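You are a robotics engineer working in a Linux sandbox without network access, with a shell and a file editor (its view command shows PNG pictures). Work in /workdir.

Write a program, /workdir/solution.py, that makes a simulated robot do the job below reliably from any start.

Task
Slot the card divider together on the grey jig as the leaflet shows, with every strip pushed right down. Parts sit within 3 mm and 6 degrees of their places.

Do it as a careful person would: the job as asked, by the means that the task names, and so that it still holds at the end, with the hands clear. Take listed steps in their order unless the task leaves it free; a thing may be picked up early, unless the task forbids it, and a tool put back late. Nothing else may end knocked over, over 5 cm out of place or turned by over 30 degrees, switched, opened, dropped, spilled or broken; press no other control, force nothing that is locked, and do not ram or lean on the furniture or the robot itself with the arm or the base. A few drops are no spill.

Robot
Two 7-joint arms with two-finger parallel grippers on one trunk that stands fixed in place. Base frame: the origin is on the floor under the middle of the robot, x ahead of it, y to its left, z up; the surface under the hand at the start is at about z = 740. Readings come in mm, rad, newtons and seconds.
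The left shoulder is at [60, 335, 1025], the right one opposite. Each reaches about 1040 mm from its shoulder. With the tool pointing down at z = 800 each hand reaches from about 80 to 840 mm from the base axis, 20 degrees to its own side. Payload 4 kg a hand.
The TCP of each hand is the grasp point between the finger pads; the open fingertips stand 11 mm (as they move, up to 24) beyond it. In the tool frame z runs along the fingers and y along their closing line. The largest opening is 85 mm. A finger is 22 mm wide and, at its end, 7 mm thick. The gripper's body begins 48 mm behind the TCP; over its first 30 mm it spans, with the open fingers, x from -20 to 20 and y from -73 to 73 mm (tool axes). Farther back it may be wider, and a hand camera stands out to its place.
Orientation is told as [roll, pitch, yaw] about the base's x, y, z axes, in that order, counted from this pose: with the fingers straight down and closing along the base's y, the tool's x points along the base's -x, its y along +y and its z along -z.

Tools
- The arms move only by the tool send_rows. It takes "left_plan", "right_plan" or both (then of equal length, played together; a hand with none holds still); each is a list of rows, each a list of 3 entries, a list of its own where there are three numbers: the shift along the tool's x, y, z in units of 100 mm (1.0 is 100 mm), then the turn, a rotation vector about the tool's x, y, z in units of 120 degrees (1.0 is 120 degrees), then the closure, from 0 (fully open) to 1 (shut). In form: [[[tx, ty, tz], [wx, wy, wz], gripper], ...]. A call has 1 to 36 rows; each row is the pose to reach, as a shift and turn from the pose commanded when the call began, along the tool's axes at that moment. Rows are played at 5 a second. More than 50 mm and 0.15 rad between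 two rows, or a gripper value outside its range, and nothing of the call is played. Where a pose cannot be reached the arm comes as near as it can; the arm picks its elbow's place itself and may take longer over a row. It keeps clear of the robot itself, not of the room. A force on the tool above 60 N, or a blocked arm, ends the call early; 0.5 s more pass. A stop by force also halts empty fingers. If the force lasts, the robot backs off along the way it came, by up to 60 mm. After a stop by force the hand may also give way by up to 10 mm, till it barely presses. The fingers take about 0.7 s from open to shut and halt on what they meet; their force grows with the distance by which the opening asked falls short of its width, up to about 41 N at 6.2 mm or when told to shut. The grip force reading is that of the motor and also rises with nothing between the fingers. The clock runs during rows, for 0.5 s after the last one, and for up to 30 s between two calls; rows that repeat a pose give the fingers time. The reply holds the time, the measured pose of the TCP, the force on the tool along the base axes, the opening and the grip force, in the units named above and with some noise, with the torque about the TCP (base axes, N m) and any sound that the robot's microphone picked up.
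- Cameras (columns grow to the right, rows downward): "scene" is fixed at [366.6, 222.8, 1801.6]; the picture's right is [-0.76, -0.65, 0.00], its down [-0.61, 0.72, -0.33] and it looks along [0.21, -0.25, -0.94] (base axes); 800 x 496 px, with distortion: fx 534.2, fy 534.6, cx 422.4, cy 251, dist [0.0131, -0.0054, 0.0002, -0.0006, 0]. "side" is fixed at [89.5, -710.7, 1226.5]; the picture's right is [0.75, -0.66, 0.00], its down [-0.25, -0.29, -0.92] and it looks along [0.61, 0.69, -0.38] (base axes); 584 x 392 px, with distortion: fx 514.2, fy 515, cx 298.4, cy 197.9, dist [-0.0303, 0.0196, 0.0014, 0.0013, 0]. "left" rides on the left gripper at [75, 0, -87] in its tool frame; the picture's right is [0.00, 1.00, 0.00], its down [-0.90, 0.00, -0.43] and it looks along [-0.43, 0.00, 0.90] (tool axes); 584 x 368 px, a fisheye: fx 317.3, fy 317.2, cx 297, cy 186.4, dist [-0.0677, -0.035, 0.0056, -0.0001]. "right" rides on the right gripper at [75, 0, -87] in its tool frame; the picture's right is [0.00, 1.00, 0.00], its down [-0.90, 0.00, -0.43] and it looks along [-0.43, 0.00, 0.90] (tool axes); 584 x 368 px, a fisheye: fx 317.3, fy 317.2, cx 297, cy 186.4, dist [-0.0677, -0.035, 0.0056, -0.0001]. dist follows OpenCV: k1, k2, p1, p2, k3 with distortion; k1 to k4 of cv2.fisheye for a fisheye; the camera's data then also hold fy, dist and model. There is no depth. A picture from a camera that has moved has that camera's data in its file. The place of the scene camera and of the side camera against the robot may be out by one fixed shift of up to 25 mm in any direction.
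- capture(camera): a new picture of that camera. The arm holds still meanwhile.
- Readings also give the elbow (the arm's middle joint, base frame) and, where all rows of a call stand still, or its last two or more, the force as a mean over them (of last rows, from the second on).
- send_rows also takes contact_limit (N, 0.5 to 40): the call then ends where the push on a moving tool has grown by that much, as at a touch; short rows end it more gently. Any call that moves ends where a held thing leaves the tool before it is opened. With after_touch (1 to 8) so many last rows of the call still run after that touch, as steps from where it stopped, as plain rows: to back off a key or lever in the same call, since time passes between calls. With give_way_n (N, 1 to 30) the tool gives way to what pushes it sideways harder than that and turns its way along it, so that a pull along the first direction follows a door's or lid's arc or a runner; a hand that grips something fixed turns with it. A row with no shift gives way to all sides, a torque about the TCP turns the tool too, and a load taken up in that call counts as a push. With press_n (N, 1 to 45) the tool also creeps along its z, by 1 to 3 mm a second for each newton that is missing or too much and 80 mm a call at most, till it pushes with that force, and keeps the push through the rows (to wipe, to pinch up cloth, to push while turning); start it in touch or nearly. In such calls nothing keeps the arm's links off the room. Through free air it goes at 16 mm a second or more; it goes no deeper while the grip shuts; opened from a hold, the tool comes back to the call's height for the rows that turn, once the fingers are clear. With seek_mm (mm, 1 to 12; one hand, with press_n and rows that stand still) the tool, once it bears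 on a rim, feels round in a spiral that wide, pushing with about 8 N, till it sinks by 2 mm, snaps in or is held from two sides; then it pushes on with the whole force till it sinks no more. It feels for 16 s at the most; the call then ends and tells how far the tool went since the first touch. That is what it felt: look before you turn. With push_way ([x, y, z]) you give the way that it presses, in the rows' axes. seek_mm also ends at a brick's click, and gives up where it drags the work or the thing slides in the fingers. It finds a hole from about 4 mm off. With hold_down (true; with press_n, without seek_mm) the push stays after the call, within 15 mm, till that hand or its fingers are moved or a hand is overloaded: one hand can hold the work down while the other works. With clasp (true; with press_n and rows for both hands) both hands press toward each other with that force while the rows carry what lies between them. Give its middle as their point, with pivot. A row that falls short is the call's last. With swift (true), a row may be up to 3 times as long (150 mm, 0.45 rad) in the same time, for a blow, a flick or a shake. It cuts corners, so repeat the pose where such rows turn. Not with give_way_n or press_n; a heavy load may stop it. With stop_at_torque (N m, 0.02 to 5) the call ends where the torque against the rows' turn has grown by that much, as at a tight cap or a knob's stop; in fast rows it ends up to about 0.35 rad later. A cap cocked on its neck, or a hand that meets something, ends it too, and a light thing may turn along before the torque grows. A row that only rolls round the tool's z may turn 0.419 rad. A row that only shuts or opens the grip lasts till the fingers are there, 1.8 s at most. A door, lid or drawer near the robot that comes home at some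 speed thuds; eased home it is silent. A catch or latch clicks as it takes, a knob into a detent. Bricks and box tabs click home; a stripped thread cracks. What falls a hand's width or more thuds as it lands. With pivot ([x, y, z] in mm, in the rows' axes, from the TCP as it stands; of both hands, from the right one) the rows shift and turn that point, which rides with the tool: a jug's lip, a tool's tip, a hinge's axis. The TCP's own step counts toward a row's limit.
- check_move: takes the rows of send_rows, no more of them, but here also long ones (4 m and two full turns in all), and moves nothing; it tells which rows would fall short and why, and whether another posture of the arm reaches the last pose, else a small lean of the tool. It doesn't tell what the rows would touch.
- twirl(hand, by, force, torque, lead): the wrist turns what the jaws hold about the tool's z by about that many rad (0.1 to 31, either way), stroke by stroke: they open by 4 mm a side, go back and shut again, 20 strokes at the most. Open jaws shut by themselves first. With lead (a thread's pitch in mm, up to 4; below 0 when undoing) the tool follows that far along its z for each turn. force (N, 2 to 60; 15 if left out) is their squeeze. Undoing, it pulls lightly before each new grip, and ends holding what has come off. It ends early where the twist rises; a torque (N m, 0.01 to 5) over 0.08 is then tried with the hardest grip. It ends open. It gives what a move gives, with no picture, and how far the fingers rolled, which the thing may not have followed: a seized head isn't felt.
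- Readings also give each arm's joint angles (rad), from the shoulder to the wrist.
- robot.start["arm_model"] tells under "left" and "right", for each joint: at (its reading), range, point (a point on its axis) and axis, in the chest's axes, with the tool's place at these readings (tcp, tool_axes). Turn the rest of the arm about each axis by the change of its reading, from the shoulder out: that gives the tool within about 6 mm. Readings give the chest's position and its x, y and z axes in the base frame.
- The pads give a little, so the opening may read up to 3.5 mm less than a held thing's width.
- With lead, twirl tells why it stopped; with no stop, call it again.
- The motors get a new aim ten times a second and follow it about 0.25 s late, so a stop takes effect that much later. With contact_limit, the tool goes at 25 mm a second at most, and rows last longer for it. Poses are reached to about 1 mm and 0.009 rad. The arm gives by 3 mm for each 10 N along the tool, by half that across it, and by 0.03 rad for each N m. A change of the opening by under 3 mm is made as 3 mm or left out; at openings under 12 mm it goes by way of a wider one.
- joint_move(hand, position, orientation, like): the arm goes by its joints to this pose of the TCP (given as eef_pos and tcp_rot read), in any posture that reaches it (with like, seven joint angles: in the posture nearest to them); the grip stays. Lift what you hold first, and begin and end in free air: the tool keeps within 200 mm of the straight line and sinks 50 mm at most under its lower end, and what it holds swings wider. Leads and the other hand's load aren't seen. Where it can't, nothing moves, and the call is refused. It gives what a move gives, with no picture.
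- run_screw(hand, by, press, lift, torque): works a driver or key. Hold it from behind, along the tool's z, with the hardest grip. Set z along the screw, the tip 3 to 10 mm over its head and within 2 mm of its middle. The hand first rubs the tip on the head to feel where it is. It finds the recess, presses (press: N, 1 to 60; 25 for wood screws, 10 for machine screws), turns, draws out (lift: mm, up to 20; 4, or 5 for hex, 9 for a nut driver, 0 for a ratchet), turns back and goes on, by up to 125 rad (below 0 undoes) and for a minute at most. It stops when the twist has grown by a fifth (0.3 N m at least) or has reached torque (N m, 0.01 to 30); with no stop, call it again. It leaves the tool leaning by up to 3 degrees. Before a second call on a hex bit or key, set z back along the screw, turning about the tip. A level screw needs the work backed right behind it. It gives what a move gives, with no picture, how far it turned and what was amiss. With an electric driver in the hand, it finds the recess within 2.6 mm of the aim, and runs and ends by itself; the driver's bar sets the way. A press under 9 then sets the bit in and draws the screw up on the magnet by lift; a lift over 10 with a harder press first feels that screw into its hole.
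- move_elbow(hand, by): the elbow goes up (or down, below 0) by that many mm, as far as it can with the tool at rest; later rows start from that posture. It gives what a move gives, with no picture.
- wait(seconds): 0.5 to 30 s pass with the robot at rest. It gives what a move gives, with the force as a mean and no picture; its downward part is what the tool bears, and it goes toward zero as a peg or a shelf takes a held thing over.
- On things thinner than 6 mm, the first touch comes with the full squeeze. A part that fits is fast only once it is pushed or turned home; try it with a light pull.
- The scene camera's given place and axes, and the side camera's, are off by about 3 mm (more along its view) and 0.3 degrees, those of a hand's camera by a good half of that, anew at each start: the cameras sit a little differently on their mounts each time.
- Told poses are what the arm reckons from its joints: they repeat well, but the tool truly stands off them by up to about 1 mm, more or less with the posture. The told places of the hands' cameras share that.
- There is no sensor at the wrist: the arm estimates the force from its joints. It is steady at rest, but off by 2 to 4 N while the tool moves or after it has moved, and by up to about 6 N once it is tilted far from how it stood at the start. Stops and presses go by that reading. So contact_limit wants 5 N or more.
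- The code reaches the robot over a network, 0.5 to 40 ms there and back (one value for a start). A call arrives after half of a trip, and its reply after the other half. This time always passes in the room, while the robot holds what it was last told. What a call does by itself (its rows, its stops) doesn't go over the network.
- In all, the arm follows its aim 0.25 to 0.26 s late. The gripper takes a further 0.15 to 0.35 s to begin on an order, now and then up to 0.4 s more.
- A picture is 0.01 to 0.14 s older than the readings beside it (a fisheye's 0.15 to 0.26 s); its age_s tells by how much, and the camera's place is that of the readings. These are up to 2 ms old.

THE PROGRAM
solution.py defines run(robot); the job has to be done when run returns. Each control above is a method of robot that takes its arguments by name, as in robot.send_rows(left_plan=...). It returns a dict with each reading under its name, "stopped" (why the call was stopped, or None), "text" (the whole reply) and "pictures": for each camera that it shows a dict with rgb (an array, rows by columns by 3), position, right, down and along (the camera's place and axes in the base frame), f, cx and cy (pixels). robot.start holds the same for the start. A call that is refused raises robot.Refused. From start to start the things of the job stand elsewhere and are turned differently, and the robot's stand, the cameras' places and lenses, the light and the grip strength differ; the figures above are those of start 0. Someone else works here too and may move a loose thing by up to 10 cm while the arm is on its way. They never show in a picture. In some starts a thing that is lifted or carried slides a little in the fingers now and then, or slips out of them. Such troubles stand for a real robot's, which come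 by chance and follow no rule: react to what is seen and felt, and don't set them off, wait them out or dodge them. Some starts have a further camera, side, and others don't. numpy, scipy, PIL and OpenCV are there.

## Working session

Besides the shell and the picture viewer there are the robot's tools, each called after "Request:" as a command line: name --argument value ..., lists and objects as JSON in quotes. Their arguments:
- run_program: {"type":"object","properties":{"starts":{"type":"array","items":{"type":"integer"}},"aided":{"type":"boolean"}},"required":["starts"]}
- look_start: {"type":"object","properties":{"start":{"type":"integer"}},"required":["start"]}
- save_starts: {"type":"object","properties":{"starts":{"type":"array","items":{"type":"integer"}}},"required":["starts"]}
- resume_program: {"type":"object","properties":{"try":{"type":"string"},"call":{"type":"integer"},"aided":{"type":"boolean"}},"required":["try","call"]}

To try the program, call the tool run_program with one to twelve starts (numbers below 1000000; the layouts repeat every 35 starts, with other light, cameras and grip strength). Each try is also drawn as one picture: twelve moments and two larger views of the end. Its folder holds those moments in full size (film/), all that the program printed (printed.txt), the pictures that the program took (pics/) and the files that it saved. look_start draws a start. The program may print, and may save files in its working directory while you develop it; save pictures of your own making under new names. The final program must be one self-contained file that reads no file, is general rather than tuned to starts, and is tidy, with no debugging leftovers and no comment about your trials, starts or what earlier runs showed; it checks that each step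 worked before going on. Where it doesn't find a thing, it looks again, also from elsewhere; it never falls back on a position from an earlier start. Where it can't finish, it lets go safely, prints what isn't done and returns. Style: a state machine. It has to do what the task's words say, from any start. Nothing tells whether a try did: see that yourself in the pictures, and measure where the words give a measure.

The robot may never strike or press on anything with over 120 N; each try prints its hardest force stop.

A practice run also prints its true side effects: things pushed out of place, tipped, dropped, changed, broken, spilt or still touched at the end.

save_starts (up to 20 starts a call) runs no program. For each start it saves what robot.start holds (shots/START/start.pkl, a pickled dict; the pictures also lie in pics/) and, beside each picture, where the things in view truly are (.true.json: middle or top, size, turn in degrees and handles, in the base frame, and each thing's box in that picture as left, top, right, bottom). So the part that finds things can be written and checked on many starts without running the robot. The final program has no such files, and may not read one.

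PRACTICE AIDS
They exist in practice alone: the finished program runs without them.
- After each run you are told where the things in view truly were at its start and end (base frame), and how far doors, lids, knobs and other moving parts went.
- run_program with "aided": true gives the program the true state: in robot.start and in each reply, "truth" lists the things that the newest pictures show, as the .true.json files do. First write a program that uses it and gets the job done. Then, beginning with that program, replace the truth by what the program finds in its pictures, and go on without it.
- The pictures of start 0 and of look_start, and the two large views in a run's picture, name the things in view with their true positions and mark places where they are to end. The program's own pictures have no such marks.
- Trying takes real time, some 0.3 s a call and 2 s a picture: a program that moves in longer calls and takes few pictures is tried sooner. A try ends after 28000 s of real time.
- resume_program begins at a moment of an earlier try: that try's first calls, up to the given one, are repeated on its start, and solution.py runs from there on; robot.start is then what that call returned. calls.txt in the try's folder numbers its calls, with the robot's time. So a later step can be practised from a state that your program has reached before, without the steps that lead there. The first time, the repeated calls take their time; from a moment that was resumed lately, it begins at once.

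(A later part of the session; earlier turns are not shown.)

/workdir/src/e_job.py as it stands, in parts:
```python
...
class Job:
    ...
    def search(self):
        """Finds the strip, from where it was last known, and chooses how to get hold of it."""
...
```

```bash
cd /workdir && cat > t22.py <<'E'
import re,glob,sys,numpy as np
np.set_printoptions(precision=1,suppress=True,linewidth=200)
OFF=[76,38,0,-38,-76,95,-95,57,19,-19,-57];ALL={0:[],1:[]}
for d in sorted(sum([glob.glob('runs/%s*'%p) for p in sys.argv[1:]],[])):
    E={0:[],1:[]};st='';J=None
    for l in open(d+'/log.txt'):
        m=re.search(r'([A-Z_]{4,}) n=(\d+)',l)
        if m: st,n=m[1],int(m[2])
        m=re.search(r'locate #\d+ \((\S+) (\S+) \S+ \| (\S+)\) \S+ true \[(\S+), (\S+), 763.0\] yaw (\S+)',l)
        if m: J=[float(x) for x in m.groups()]
        m=re.search(r'hold #\d+ m (\S+) sink (\S+) tilt (\S+) \((\S+) (\S+) \S+ \| (\S+)\) true \[(\S+), (\S+), ',l)
        if m and st=='CARRY' and abs(float(m[3]))<1 and float(m[1])>.9:
            h=[float(x) for x in m.groups()[3:]];k=int(n>=5)
            E[k].append([J[0]-J[3],J[1]-J[4],h[0]-h[3],h[1]-h[4]])
    o=[]
    for k in E:
        if E[k]: e=np.mean(E[k],0);e=np.r_[e,e[:2]-e[2:]];ALL[k].append(e);o.append('jig%s strip%s net%s'%(e[:2],e[2:4],e[4:]))
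    print(d[5:],' | '.join(o))
for k in ALL: print(k,np.mean(ALL[k],0),np.std(ALL[k],0))
E
python t22.py 021 025 036 037 038
```

```text
021_start103 
021_start211 
021_start212 
025_start208 
025_start211 
036_start401 jig[0.7 0.3] strip[0.3 0.9] net[ 0.4 -0.5] | jig[ 0.8 -0.6] strip[-0.4 -0.1] net[ 1.2 -0.5]
036_start402 jig[ 0.7 -0.3] strip[-0.3  0.1] net[ 1.  -0.3] | jig[ 0.4 -0.7] strip[-0.6 -0.3] net[ 1.  -0.4]
036_start403 jig[0.3 0. ] strip[-0.3 -0.5] net[0.7 0.5] | jig[-0.1 -1.2] strip[-0.3  0.1] net[ 0.2 -1.3]
036_start404 jig[0.5 0.1] strip[0.  0.6] net[ 0.5 -0.5] | jig[0.6 0.1] strip[-0.9  0.1] net[ 1.5 -0. ]
037_start405 jig[0.1 1. ] strip[0.5 0.2] net[-0.4  0.8]
037_start406 jig[1.2 0.3] strip[ 0.1 -1. ] net[1.1 1.3] | jig[-0.5 -0.5] strip[-0.3  0.1] net[-0.1 -0.6]
037_start407 jig[-0.2 -0.8] strip[-0.7 -0.1] net[ 0.5 -0.7] | jig[1.4 0.7] strip[0.3 1. ] net[ 1.1 -0.3]
037_start408 
037_start409 jig[1.4 0.1] strip[ 0.5 -0.2] net[0.9 0.3] | jig[0.2 0.4] strip[-0.7  0.1] net[0.9 0.4]
037_start410 
037_start411 jig[ 0.8 -0.6] strip[-0.1 -1. ] net[0.8 0.3] | jig[0.3 0.1] strip[-0.7  0.3] net[ 1.  -0.2]
037_start412 jig[ 0.  -0.4] strip[-0.1  0. ] net[ 0.1 -0.4] | jig[0.4 0.4] strip[-0.5  0.4] net[1.  0.1]
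038_start406 jig[ 0.9 -0.2] strip[ 0.  -0.5] net[0.9 0.3]
038_start410 jig[ 0.7 -0.6] strip[0.1 0.9] net[ 0.7 -1.5]
0 [ 0.6 -0.1  0.  -0.1  0.6 -0. ] [0.5 0.5 0.3 0.6 0.4 0.7]
1 [ 0.4 -0.1 -0.5  0.2  0.9 -0.3] [0.5 0.6 0.3 0.3 0.5 0.4]
```

```bash
cd /workdir && cat mk.sh && cat cfg.py && wc -l src/*.py
```

```text
#!/bin/sh
# mk.sh            -> final program;  mk.sh hooks.py [more.py] -> practice program
cd /workdir; cat src/[a-y]*.py "$@" > solution.py; python -m pyflakes solution.py 2>/dev/null; python -c "import ast;ast.parse(open('solution.py').read())"; wc -l solution.py
CFG['drops']=lambda g:{int(n):[g.uniform(0.0,1)] for n in list(g.choice(5,3,replace=False))+list(5+g.choice(6,3,replace=False))}
PATIENCE=15
  303 src/a_base.py
  253 src/b_sight.py
  132 src/c_motion.py
  119 src/d_stray.py
   88 src/d_take.py
  522 src/e_job.py
 1417 total
```

```bash
cd /workdir && cat src/a_base.py src/b_sight.py
```

```text
"""Slots the card divider together on its jig, in the order that the leaflet shows.

Lengths are in mm and angles in rad. The jig and the stands have their own frames: y along the
long strips, x across them and away from the robot, z up from the table. A strip's frame lies
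at its middle: x across its faces, y along it, z toward the edge that belongs on top.
"""
from collections import Counter
from contextlib import suppress
from dataclasses import dataclass
from enum import Enum, auto
from functools import partial
from itertools import product

import cv2
import numpy as np
from scipy import ndimage, optimize
from scipy.spatial.transform import Rotation

# ---------------------------------------------------------------- the parts

TABLE_Z, CORNER_CUT = 740.0, 155.0
PITCH = 38.0
HEIGHT, THICKNESS, SLOT_WIDTH, CHAMFER = 70.0, 3.0, 4.0, (4.0, 6.0)
FLUTE = 7.5
JIG_HALF, JIG_FLOOR = (107.5, 145.0), 20.0
FORK_END, FORK_MOUTH, FORK_WIDTH, FORK_TOP = 107.0, 6.0, 22.0, 43.0
WALL_IN, WALL_OUT, WALL_HALF, WALL_TOP = 128.5, 138.5, 91.0, 46.0
STAND_FLOOR, HOLDER_HALF, HOLDER_MOUTH, HOLDER_TOP = 6.0, (8.5, 11.0), 5.0, 30.0
GREEN, GREY, RED, WOOD, CARD = range(5)


@dataclass(frozen=True)
class Kind:
    """A kind of strip, with its stand and the way in which it is handled.

    places: its offsets on the jig, in the leaflet's order.
    side, pick_yaw: the hand that takes it, and that hand's yaw against the strip.
    grip_offset: how far from its middle it is held, toward the hand's camera.
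    """
    name: str
    length: float
    slots: tuple
    slots_up: bool
    places: tuple
    stand_half: tuple
    holder_y: float
    side: str
    pick_yaw: float
    grip_offset: float

    @property
    def rows(self):
        return PITCH * (np.arange(len(self.places)) - (len(self.places) - 1) / 2)


LONG = Kind("long", 254.0, (-95, -57, -19, 19, 57, 95), True, (76, 38, 0, -38, -76),
            (100.0, 135.0), 75.0, "left", np.pi / 2, 0.0)
SHORT = Kind("short", 208.0, (-76, -38, 0, 38, 76), False, (95, -95, 57, 19, -19, -57),
             (117.5, 112.5), 57.0, "right", -np.pi / 2, 19.0)
KINDS = (LONG, SHORT)

# ---------------------------------------------------------------- the robot

SHOULDER = {"left": np.array([60.0, 335.0, 1025.0]), "right": np.array([60.0, -335.0, 1025.0])}
OUTWARD = {"left": 1, "right": -1}
UPPER_ARM, FOREARM, WRIST_BACK = 421.0, 314.0, 309.0
REACH, WRIST_BEND = (258.0, 720.0), 1.88
FULL_OPENING, FINGER_HALF = 85.0, 11.0
CAMERA_IN_TOOL = np.array([75.0, 0.0, -87.0])
CAMERA_LEAN = 0.445
DOWNWARD = np.diag([-1.0, 1.0, -1.0])
X, Y, Z = np.eye(3)


class Trouble(Exception):
    """A step cannot be completed."""


# ---------------------------------------------------------------- geometry

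def turn(axis, angle):
    return Rotation.from_rotvec(np.multiply.outer(angle, axis)).as_matrix()


def unit(vector):
    return vector / np.linalg.norm(vector, axis=-1, keepdims=True)


def wrap(angle, period=2 * np.pi):
    return (angle + period / 2) % period - period / 2


def lattice(*ranges):
    """All combinations of the given values, one to a row."""
    return np.stack(np.meshgrid(*ranges, indexing="ij"), -1).reshape(-1, len(ranges)).astype(float)


def tool_axes(yaw, lean=0.0):
    """Fingers down and turned by yaw, then leaning toward the camera's side by lean."""
    return turn(Z, yaw) @ DOWNWARD @ turn(Y, lean)


@dataclass
class Frame:
    """Where a thing is and how it is turned."""
    origin: np.ndarray
    axes: np.ndarray

    @staticmethod
    def level(x, y, z, yaw):
        return Frame(np.array([x, y, z], float), turn(Z, yaw))

    @property
    def yaw(self):
        return np.arctan2(-self.axes[0, 1], self.axes[1, 1])

    def to_base(self, points):
        return np.asarray(points, float) @ self.axes.T + self.origin

    def to_local(self, points):
        return (np.asarray(points, float) - self.origin) @ self.axes

    def child(self, origin, axes=np.eye(3)):
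        return Frame(self.to_base(origin), self.axes @ axes)

    def shifted(self, shift):
        return Frame(self.origin + shift, self.axes)

    def at_height(self, z):
        return Frame(np.array([*self.origin[:2], z]), self.axes)

    def inverse(self):
        return Frame(-self.origin @ self.axes, self.axes.T)

    def __matmul__(self, inner):
        return self.child(inner.origin, inner.axes)

    def near(self, other, distance, angle=np.inf):
        return (np.linalg.norm(self.origin - other.origin) < distance
                and Rotation.from_matrix(self.axes.T @ other.axes).magnitude() < angle)


ORIGIN = Frame(np.zeros(3), np.eye(3))


def tilt_and_heading(axes):
    """A tool's lean from straight down, as a rotation vector, and its yaw from 0 to 2 pi."""
    tilt = unit(np.cross(-Z, axes[:, 2]) + 1e-12) * np.arccos(np.clip(-axes[2, 2], -1, 1))
    level = turn(tilt, -1.0) @ axes @ DOWNWARD
    return tilt, np.arctan2(level[1, 0], level[0, 0]) % (2 * np.pi)


def way(start, goal, step=45.0, count=1):
    """Tool poses from the start to the goal; the wrist never turns through yaw 0, where its range ends."""
    (tilt, heading), (goal_tilt, goal_heading) = tilt_and_heading(start.axes), tilt_and_heading(goal.axes)
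    angle = np.linalg.norm(goal_tilt - tilt) + abs(goal_heading - heading)
    count = int(np.ceil(max(np.linalg.norm(goal.origin - start.origin) / step, angle / 0.14, count)))
    return [Frame(start.origin + share * (goal.origin - start.origin),
                  turn(tilt + share * (goal_tilt - tilt), 1.0) @ tool_axes(heading + share * (goal_heading - heading)))
            for share in np.arange(1, count + 1) / count]


def wrist_offset(side, tool):
    return tool.to_base(-WRIST_BACK * Z) - SHOULDER[side]


def wrist_bend(side, tool):
    """The angle between the forearm and the tool, with the elbow at its highest."""
    offset = wrist_offset(side, tool)
    span, along = np.linalg.norm(offset), unit(offset)
    angle = np.arccos(np.clip((span ** 2 + FOREARM ** 2 - UPPER_ARM ** 2) / (2 * span * FOREARM), -1, 1))
    return np.arccos((np.cos(angle) * along + np.sin(angle) * unit(along[2] * along - Z)) @ tool.axes[:, 2])


def reachable(side, tool):
    return REACH[0] <= np.linalg.norm(wrist_offset(side, tool)) <= REACH[1] and wrist_bend(side, tool) < WRIST_BEND


def overreach(side, tool):
    """How far a pose has to come toward the robot, along x, to be within reach."""
    ahead, aside, above = wrist_offset(side, tool)
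    return ahead - np.sqrt(max(REACH[1] ** 2 - aside ** 2 - above ** 2, 0))


# ---------------------------------------------------------------- shapes

def block(frame, xs, ys, zs, material):
    """A box between the given bounds of a frame: its own frame, half sizes and material."""
    bounds = np.array([xs, ys, zs], float)
    return frame.child(bounds.mean(1)), np.ptp(bounds, axis=1) / 2, material


def jig_blocks(jig):
    blocks = [block(jig, (-JIG_HALF[0], JIG_HALF[0]), (-JIG_HALF[1], JIG_HALF[1]), (0, JIG_FLOOR), GREY)]
    for end in (-1, 1):
        blocks.append(block(jig, (-WALL_HALF, WALL_HALF), (end * WALL_IN, end * WALL_OUT), (JIG_FLOOR, WALL_TOP), RED))
        blocks += [block(jig, (row + side * FORK_MOUTH / 2, row + side * FORK_WIDTH / 2),
                         (end * FORK_END, end * WALL_IN), (JIG_FLOOR, FORK_TOP), RED)
                   for row, side in product(LONG.rows, (-1, 1))]
    return blocks


def stand_blocks(kind, stand):
    half_x, half_y = kind.stand_half
    return [block(stand, (-half_x, half_x), (-half_y, half_y), (0, STAND_FLOOR), WOOD)] + [
        block(stand, (row + side * HOLDER_MOUTH / 2, row + side * HOLDER_HALF[0]),
              (y - HOLDER_HALF[1], y + HOLDER_HALF[1]), (STAND_FLOOR, HOLDER_TOP), WOOD)
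        for row, side, y in product(kind.rows, (-1, 1), (-kind.holder_y, kind.holder_y))]


def teeth(kind):
    """The stretches between the slots, along the strip."""
    cuts = [slot + side * SLOT_WIDTH / 2 for slot in kind.slots for side in (-1, 1)]
    return np.reshape([-kind.length / 2, *cuts, kind.length / 2], (-1, 2))


def strip_outline(kind):
    """Points along both long edges of a strip, in its own frame."""
    return lattice([0], np.linspace(-0.5, 0.5, 21) * kind.length, (-HEIGHT / 2, HEIGHT / 2))


def strip_blocks(kind, strip):
    faces, slotted = (-THICKNESS / 2, THICKNESS / 2), 1 if kind.slots_up else -1
    edge, shoulder = slotted * HEIGHT / 2, slotted * (HEIGHT / 2 - CHAMFER[1] / 2)
    blocks = [block(strip, faces, (-kind.length / 2, kind.length / 2), (0, -edge), CARD)]
    for start, end in teeth(kind):
        blocks += [block(strip, faces, (start, end), (0, shoulder), CARD),
                   block(strip, faces, (start + CHAMFER[0], end - CHAMFER[0]), (shoulder, edge), CARD)]
    return blocks


def place_in_stand(row):
    return Frame.level(row, 0, STAND_FLOOR + HEIGHT / 2, 0)


def place_on_jig(kind, offset):
    if kind is LONG:
        return Frame.level(offset, 0, JIG_FLOOR + HEIGHT / 2, 0)
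    return Frame.level(0, offset, JIG_FLOOR + HEIGHT / 2, -np.pi / 2)


def grip_on(kind, strip):
    """The tool's pose for holding an upright strip by its top edge."""
    return strip.child((HEIGHT / 2 - 1) * Z, tool_axes(kind.pick_yaw)).child(kind.grip_offset * X)


def same_place(strip, place, slack):
    """Whether a strip stands upright in a place, either way round, and within the slack along it."""
    across, along, up = np.abs(place.to_local(strip.origin))
    axes = place.axes.T @ strip.axes
    return across < 4 and along < slack and up < 5 and abs(axes[1, 1]) > np.cos(0.04) and axes[2, 2] > np.cos(0.2)


def laid_flat(strip):
    """The nearest pose in which a strip lies flat on the table."""
    normal, along = np.sign(strip.axes[2, 0]) * Z, unit(strip.axes[:, 1] * [1, 1, 0])
    return Frame(strip.origin, np.c_[normal, along, np.cross(normal, along)]).at_height(TABLE_Z + THICKNESS / 2)


def clearance(points, blocks, corner=None):
    """The distance from each point to the nearest block, or to the table as far as its corner; below 0 inside."""
    distance = points[..., 2] - TABLE_Z
    if corner:
        distance = np.maximum(distance, corner.to_local(points)[..., 0])
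    for frame, half, _ in blocks:
        excess = np.abs(frame.to_local(points)) - half
        distance = np.minimum(distance, np.linalg.norm(np.maximum(excess, 0), axis=-1) + np.minimum(excess.max(-1), 0))
    return distance


def heights_under(points, blocks, margin):
    """For each point, the top of the highest upright block that lies under it or within the margin of it."""
    heights = np.full(points.shape[:-1], TABLE_Z)
    for frame, half, _ in blocks:
        under = (np.abs(frame.to_local(points)[..., :2]) < half[:2] + margin).all(-1)
        heights = np.where(under, np.maximum(heights, frame.origin[2] + half[2]), heights)
    return heights


def lies_flat(kind, strip, blocks):
    """Whether a strip lies on the bare table with all of its face."""
    outline = strip.to_base(strip_outline(kind))
    return outline[:, 2].max() < TABLE_Z + 10 and heights_under(outline, blocks, -1.0).max() == TABLE_Z


def tip_depth(opening):
    """How far the fingertips stand beyond the TCP; they swing forward as they shut."""
    return np.sqrt(57.5 ** 2 - (opening / 2 - 5.5) ** 2) - 33.0


def gripper_balls(opening):
    """The fingers and their links as balls in the tool frame: rows of x, y, z and radius."""
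    pad, tip = opening / 2, tip_depth(opening)
    elbow, knuckle = (pad + 25.7, tip - 51), (55.5 + opening / 13, -64 - opening / 4)
    links = [((pad + 3.7, tip - 3.7), (pad + 3.7, tip - 34), 7.3, 3.7), ((pad + 7, tip - 20), elbow, 7.0, 6.0),
             (elbow, knuckle, 7.0, 7.0), ((pad + 7.7, tip - 44.5), (13.2, -77.5), 13.0, 6.5)]
    return np.array([(x, side * y, z, radius) for start, end, half, radius in links
                     for y, z in np.linspace(start, end, 7) for x in (-half, 0, half) for side in (-1, 1)])


def hand_balls(opening):
    """Like gripper_balls, with the body and the camera behind the fingers."""
    return np.r_[gripper_balls(opening), [(0, 0, -100, 33), (0, 0, -135, 45), (0, 0, -190, 50), (*CAMERA_IN_TOOL, 30)]]


# ---------------------------------------------------------------- seeing

TINTS = np.array([0.0, 0.4, 1.6, 0.85, 0.9])
TABLE_COLOUR = np.array([-0.16, 0.0, -0.14])


def white_balance(rgb):
    """The gains that give the green table, which has to fill a good part of the picture, its usual colour."""
    colours = np.log(cv2.GaussianBlur(rgb.astype(np.float32), (0, 0), 2)[20:300, 100:-100] + 6).reshape(-1, 3)
    colours = colours[colours[:, 1] > np.log(40)]
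    greenness = colours @ [-0.5, 1, -0.5]
    table = np.median(colours[greenness > np.percentile(greenness, 85)], axis=0)
    return np.exp(TABLE_COLOUR - table + table[1]).astype(np.float32)


class View:
    """A picture of a hand's camera, with the camera's place."""

    def __init__(self, picture, hand):
        self.position = np.array(picture["position"], float) + hand.tool.axes @ hand.camera_shift
        self.axes = Rotation.from_matrix(np.array([picture[k] for k in ("right", "down", "along")]).T).as_matrix()
        self.focal = np.array([picture["f"], picture["fy"]])
        self.centre = np.array([picture["cx"], picture["cy"]])
        self.lens = np.r_[np.array(picture["dist"])[::-1], 1.0]
        self.rgb = cv2.GaussianBlur(picture["rgb"].astype(np.float32), (0, 0), 0.6) * hand.gains + 6
        self.shape = self.rgb.shape[:2]
        red, green, blue = np.moveaxis(self.rgb, -1, 0)
        self.grey = self.rgb.mean(-1)
        self.light = np.log(self.grey)
        self.red = np.clip((np.log(red / green) - 0.3) / 0.25, 0, 1)
        self.tan = np.clip((np.log(red / blue) - 0.08) / 0.32, 0, 1) * (1 - self.red)
        self.tint = np.interp(np.log(red / green), (-0.2, 0.0, 0.25, 0.65), (-0.2, 0.4, 1.0, 1.6))
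        self.lit_red = np.maximum(red - 1.25 * green, 0)
        self.lit_red /= np.percentile(self.lit_red[self.red > 0.9], 80) if (self.red > 0.9).any() else 255
        self.rays = self.pixel_rays()
        self.free = self.free_of_gripper(hand.tool, hand.width)

    def project(self, points):
        seen = (points - self.position) @ self.axes
        radius = np.hypot(seen[..., 0], seen[..., 1]) + 1e-9
        angle = np.minimum(np.arctan2(radius, seen[..., 2]), 1.3)
        return seen[..., :2] * (angle * np.polyval(self.lens, angle ** 2) / radius)[..., None] * self.focal + self.centre

    def pixel_offsets(self):
        return (np.moveaxis(np.indices(self.shape)[::-1], 0, -1) - self.centre) / self.focal + 1e-9

    def pixel_rays(self):
        offsets, angles = self.pixel_offsets(), np.linspace(0, 1.3, 200)
        angle = np.interp(np.linalg.norm(offsets, axis=-1), angles * np.polyval(self.lens, angles ** 2), angles)[..., None]
        return np.concatenate([unit(offsets) * np.sin(angle), np.cos(angle)], -1) @ self.axes.T

    def free_of_gripper(self, tool, opening):
        """1 where the picture shows the room, 0 on the gripper and beyond the lens's circle."""
        free = (np.linalg.norm(self.pixel_offsets(), axis=-1) < 0.9).astype(np.float32)
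        free[-14:] = 0
        balls = gripper_balls(opening)
        centres = tool.to_base(balls[:, :3])
        sizes = self.focal[0] * (balls[:, 3] + 4.5) / np.linalg.norm(centres - self.position, axis=1)
        for pixel, size in zip(self.project(centres), sizes):
            cv2.circle(free, (int(pixel[0]), int(pixel[1])), int(size), 0, -1)
        return free

    def sample(self, image, points, outside=0.0):
        pixels = self.project(points)
        return ndimage.map_coordinates(image, [pixels[..., 1], pixels[..., 0]], order=1, cval=outside)

    def render(self, blocks):
        """What the picture would show of the blocks and the table: distance, material and face of each pixel."""
        rays = self.rays
        distance = (TABLE_Z - self.position[2]) / np.minimum(rays[..., 2], -1e-3)
        material, face = np.full(self.shape, GREEN), np.zeros(self.shape, int)
        for frame, half, stuff in blocks:
            outline = self.project(frame.to_base(lattice(*[np.linspace(-h, h, 2 + int(h / 15)) for h in half])))
            low, high = np.maximum(outline.min(0) - 2, 0).astype(int), np.maximum(outline.max(0) + 3, 0).astype(int)
            window = np.s_[low[1]:high[1], low[0]:high[0]]
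            local, start = rays[window] @ frame.axes + 1e-12, frame.to_local(self.position)
            entries, exits = ((side * np.sign(local) * half - start) / local for side in (-1, 1))
            entry = entries.max(-1)
            hit = (entry < exits.min(-1)) & (entry > 0) & (entry < distance[window])
            distance[window][hit], material[window][hit] = entry[hit], stuff
            face[window][hit] = entries.argmax(-1)[hit] + 1
        return distance, material, face

    def visible(self, points, distance, slack=3.0):
        """Whether nothing of a rendering, nor the gripper, hides the points."""
        return ((self.sample(distance, points) + slack > np.linalg.norm(points - self.position, axis=-1))
                & (self.sample(self.free, points) > 0.99))


def relief(image, valid, blur):
    """How each valid pixel stands out from the valid ones around it."""
    around = cv2.GaussianBlur(image * valid, (0, 0), blur) / (cv2.GaussianBlur(valid, (0, 0), blur) + 1e-6)
    return (image - around) * valid


class Pattern:
    """What a view should show of a thing. `behind` holds each pixel's distance to the other things."""

    def __init__(self, view, blocks, behind, red_tops=False):
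        distance, material, face = view.render(blocks)
        hidden = (behind < distance) | (red_tops & (material == CARD))
        self.view, self.image = view, view.lit_red if red_tops else view.tint
        self.valid = view.free * ~ndimage.binary_dilation(hidden, iterations=2)
        self.expected = ((material == RED) & (face == 3) if red_tops else TINTS[material]).astype(np.float32)
        self.distance, self.covered = distance, material != GREEN

    def pick(self, wanted, anchors, count):
        """Some of the wanted pixels, and their places at the distance of the nearest anchor pixel."""
        chosen = np.random.default_rng(0).permutation(np.flatnonzero(wanted))[:count]
        nearest = ndimage.distance_transform_edt(~anchors, return_distances=False, return_indices=True)
        distance = self.distance[tuple(nearest)].reshape(-1, 1)[chosen]
        return chosen, self.view.position + self.view.rays.reshape(-1, 3)[chosen] * distance

    def areas(self):
        """Points on and around the thing, and a score for how well their tints match."""
        chosen, points = self.pick(ndimage.maximum_filter(self.covered, 51) * self.valid, self.covered, 800)
        expected = cv2.GaussianBlur(self.expected, (0, 0), 4).ravel()[chosen]
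        image = np.where(self.view.free, cv2.GaussianBlur(self.image, (0, 0), 4), np.nan)
        return points, lambda moved: -np.nan_to_num(np.abs(self.view.sample(image, moved, np.nan) - expected), nan=0.3).sum(-1)

    def outlines(self, blur):
        """Points along the thing's outlines, and a score for how well their contrasts match."""
        weights = relief(self.expected, self.valid, blur)
        chosen, points = self.pick(np.abs(weights) > 0.03, weights > 0.03, int(400 + 3000 / blur))
        image = relief(self.image, self.view.free, blur)
        return points, lambda moved: self.view.sample(image, moved) @ weights.ravel()[chosen]

    def vacant(self):
        """Whether bare table shows in the thing's place."""
        tint, valid = cv2.GaussianBlur(self.view.tint, (0, 0), 2), self.valid > 0
        inside, around = tint[valid & ndimage.binary_erosion(self.covered, iterations=3)], tint[valid & ~self.covered]
        return around.size > 0 and (inside < np.percentile(around, 20) + 0.17).sum() > 0.04 * inside.size + 300

    def agreement(self):
        """The correlation between the expected and the seen outlines."""
        if self.vacant():
            return 0.0
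        expected, seen = (relief(image, self.valid, 3.0) for image in (self.expected, self.image))
        near = np.abs(expected) > 0.03
        return expected[near] @ seen[near] / (np.linalg.norm(expected[near]) * np.linalg.norm(seen[near]) + 1e-9)


def best_fit(frame, points, score, spans, steps):
    """Shifts the frame along its x, y and z and turns it to where its points score best."""
    points, heading = points - frame.origin, turn(Z, -frame.yaw)
    best, spans, steps = np.zeros(4), np.array(spans, float), np.array(steps, float)
    for _ in range(4):
        tries = best + lattice(*[step * np.arange(-count, count + 1) for step, count in zip(steps, np.round(spans / steps))])
        scores = [score(points @ turn(Z, -part[:, 3]) + (frame.origin + part[:, :3] @ heading)[:, None])
                  for part in np.array_split(tries, 1 + len(tries) // 500)]
        best, steps = tries[np.concatenate(scores).argmax()], steps / 2
        spans = steps * (spans > 0)
    return Frame(frame.origin + best[:3] @ heading, turn(Z, best[3]) @ frame.axes)


def locate(view, shape, others, frame, search=0.0, red_tops=False):
    """Fits a thing that is about at the frame, or up to `search` away; returns its frame and its agreement."""
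    behind = view.render(others)[0]
    for spans, steps in [((search, search, 0, 0.45), (16, 16, 1, 0.15)), ((48, 48, 0, 0.1), (8, 8, 1, 0.1))] if search else []:
        frame = best_fit(frame, *Pattern(view, shape(frame), behind).areas(), spans, steps)
    for blur, spans, steps in [(3.0, (9, 9, 0, 0.06), (3, 3, 1, 0.03)), (2.0, (3, 3, 4, 0.016), (1.5, 1.5, 4, 0.008))]:
        frame = best_fit(frame, *Pattern(view, shape(frame), behind).outlines(blur), spans, steps)
    frame = best_fit(frame, *Pattern(view, shape(frame), behind, red_tops).outlines(1.3), (1, 1, 2, 0.006), (0.5, 0.5, 2, 0.003))
    return frame, Pattern(view, shape(frame), behind).agreement()


def slide_to_fit(view, kind, strip, others):
    """Fits an upright strip along its own length; returns its frame and its agreement."""
    behind = view.render(others)[0]
    for blur, span, step in [(3.0, 18, 2), (1.5, 2, 0.5)]:
        strip = best_fit(strip, *Pattern(view, strip_blocks(kind, strip), behind).outlines(blur), (0, span, 0, 0), (1, step, 1, 1))
    return strip, Pattern(view, strip_blocks(kind, strip), behind).agreement()


def find_corner(view, guess):
    """The frame of the table's cut corner, with x pointing off the table, or None."""
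    red, green, blue = np.moveaxis(np.log(view.rgb), -1, 0)
    greenness = np.where(view.free, np.clip(green - (red + blue) / 2, -0.05, 0.2), np.nan)
    offsets = lattice((-32, -14, -6, -2, 2, 6, 14, 32), np.arange(-70, 71, 10), [0])
    edges = [ORIGIN] + [Frame.level(0, side * CORNER_CUT / 2, 0, side * np.pi / 4).child(side * 70 * Y) for side in (-1, 1)]
    inside = np.tile(offsets[:, 0] < 0, len(edges))

    def points(corner):
        return np.concatenate([(corner @ edge).to_base(offsets) for edge in edges])

    def contrast(moved):
        values = view.sample(greenness, moved, np.nan)
        pairs = values[..., inside] - np.flip(values[..., ~inside].reshape(*values.shape[:-1], len(edges), 4, -1), -2).reshape(*values.shape[:-1], -1)
        return np.nan_to_num(pairs).mean(-1)

    corner = best_fit(guess, points(guess), contrast, (144, 144, 0, 0.1), (12, 12, 1, 0.1))
    return corner if contrast(points(corner)) > 0.04 else None


def flutes(view, points, across):
    """The corrugation of a cut edge, sampled each half mm: its wave, and how clearly it shows.

    The two halves of the edge turn light and dark in turn, half a period apart.
    """
    halves = np.stack([view.sample(view.grey, points + side * across) + 1 for side in (0.65, -0.65)])
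    halves = halves / ndimage.uniform_filter1d(halves, int(2 * FLUTE), axis=-1) - 1
    turning = halves * np.exp(1j * np.pi * np.arange(halves.shape[-1]) / FLUTE)
    one, other = ndimage.uniform_filter1d(turning, int(4 * FLUTE), axis=-1)
    opposed = -(one * other.conj()).real
    return halves[0] - halves[1], np.sign(opposed) * np.sqrt(np.abs(opposed))


def peaks(values, width):
    """The flat indices of the values, with those first that are the highest within the width, from the highest down."""
    return np.argsort(-np.where(values == ndimage.maximum_filter(values, width), values, -np.inf).ravel())


class Hold:
    """How a strip sits in the fingers, told from the corrugation that the hand's camera sees on its top edge."""

    ALONG = np.arange(-70, 90, 0.5)
    SHOWN = ((ALONG > -54) & (ALONG < -24)) | ((ALONG > 25) & (ALONG < 80))

    def __init__(self, view, tool, strip):
        self.first = self.strip = strip
        self.top = self.first.to_base([0, 0, HEIGHT / 2])[2]
        self.wave = unit(self.waves(view, tool)[0, self.SHOWN])

    def waves(self, view, tool):
        """The waves along the three lines that look most like the edge, the likeliest first."""
        offset, slope = np.meshgrid(np.arange(-3, 3.1, 0.1), np.arange(-0.012, 0.013, 0.002), indexing="ij")
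        lines = np.stack(np.broadcast_arrays(self.ALONG, offset[..., None] + slope[..., None] * self.ALONG, self.top), -1)
        waves, strengths = flutes(view, tool.to_base(lines), tool.axes[:, 1])
        return waves.reshape(-1, len(self.ALONG))[peaks(strengths[..., self.SHOWN].sum(-1), 13)[:3]]

    def update(self, view, tool):
        """Finds out how the strip has slid, sunk and tilted; tells whether the view bears that out."""
        camera, along = tool.to_local(view.position), self.ALONG[self.SHOWN]

        def match(wave, motions):
            slide, sink, tilt = motions.T[..., None]
            x, z = slide + along * np.cos(tilt / 100), self.top + sink - along * np.sin(tilt / 100)
            seen = camera[0] + (x - camera[0]) * (self.top - camera[2]) / (z - camera[2])
            return unit(np.interp(seen, self.ALONG, wave) + 1e-9) @ self.wave - 0.01 * np.abs(slide[:, 0])

        ranges = np.arange(-4.5, 4.6, 0.9), np.arange(-16, 23, 0.8), np.arange(-30, 31, 1.2)
        motions = lattice(*ranges)
        wave, matches = max(((wave, match(wave, motions)) for wave in self.waves(view, tool)), key=lambda pair: pair[1].max())
        fits = [optimize.minimize(lambda motion: -match(wave, motion[None])[0], start, method="Powell")
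                for start in motions[peaks(matches.reshape([len(values) for values in ranges]), 3)[:12]]]
        best = min(fits, key=lambda fit: fit.fun)
        slide, self.sink, self.tilt = best.x / [1, 1, 100]
        pivot, tilted = self.top * Z, turn(Y, self.tilt)
        self.strip = Frame(pivot + [slide, 0, self.sink] + tilted @ (self.first.origin - pivot), tilted @ self.first.axes)
        self.match = -best.fun
        return self.match > 0.8
```

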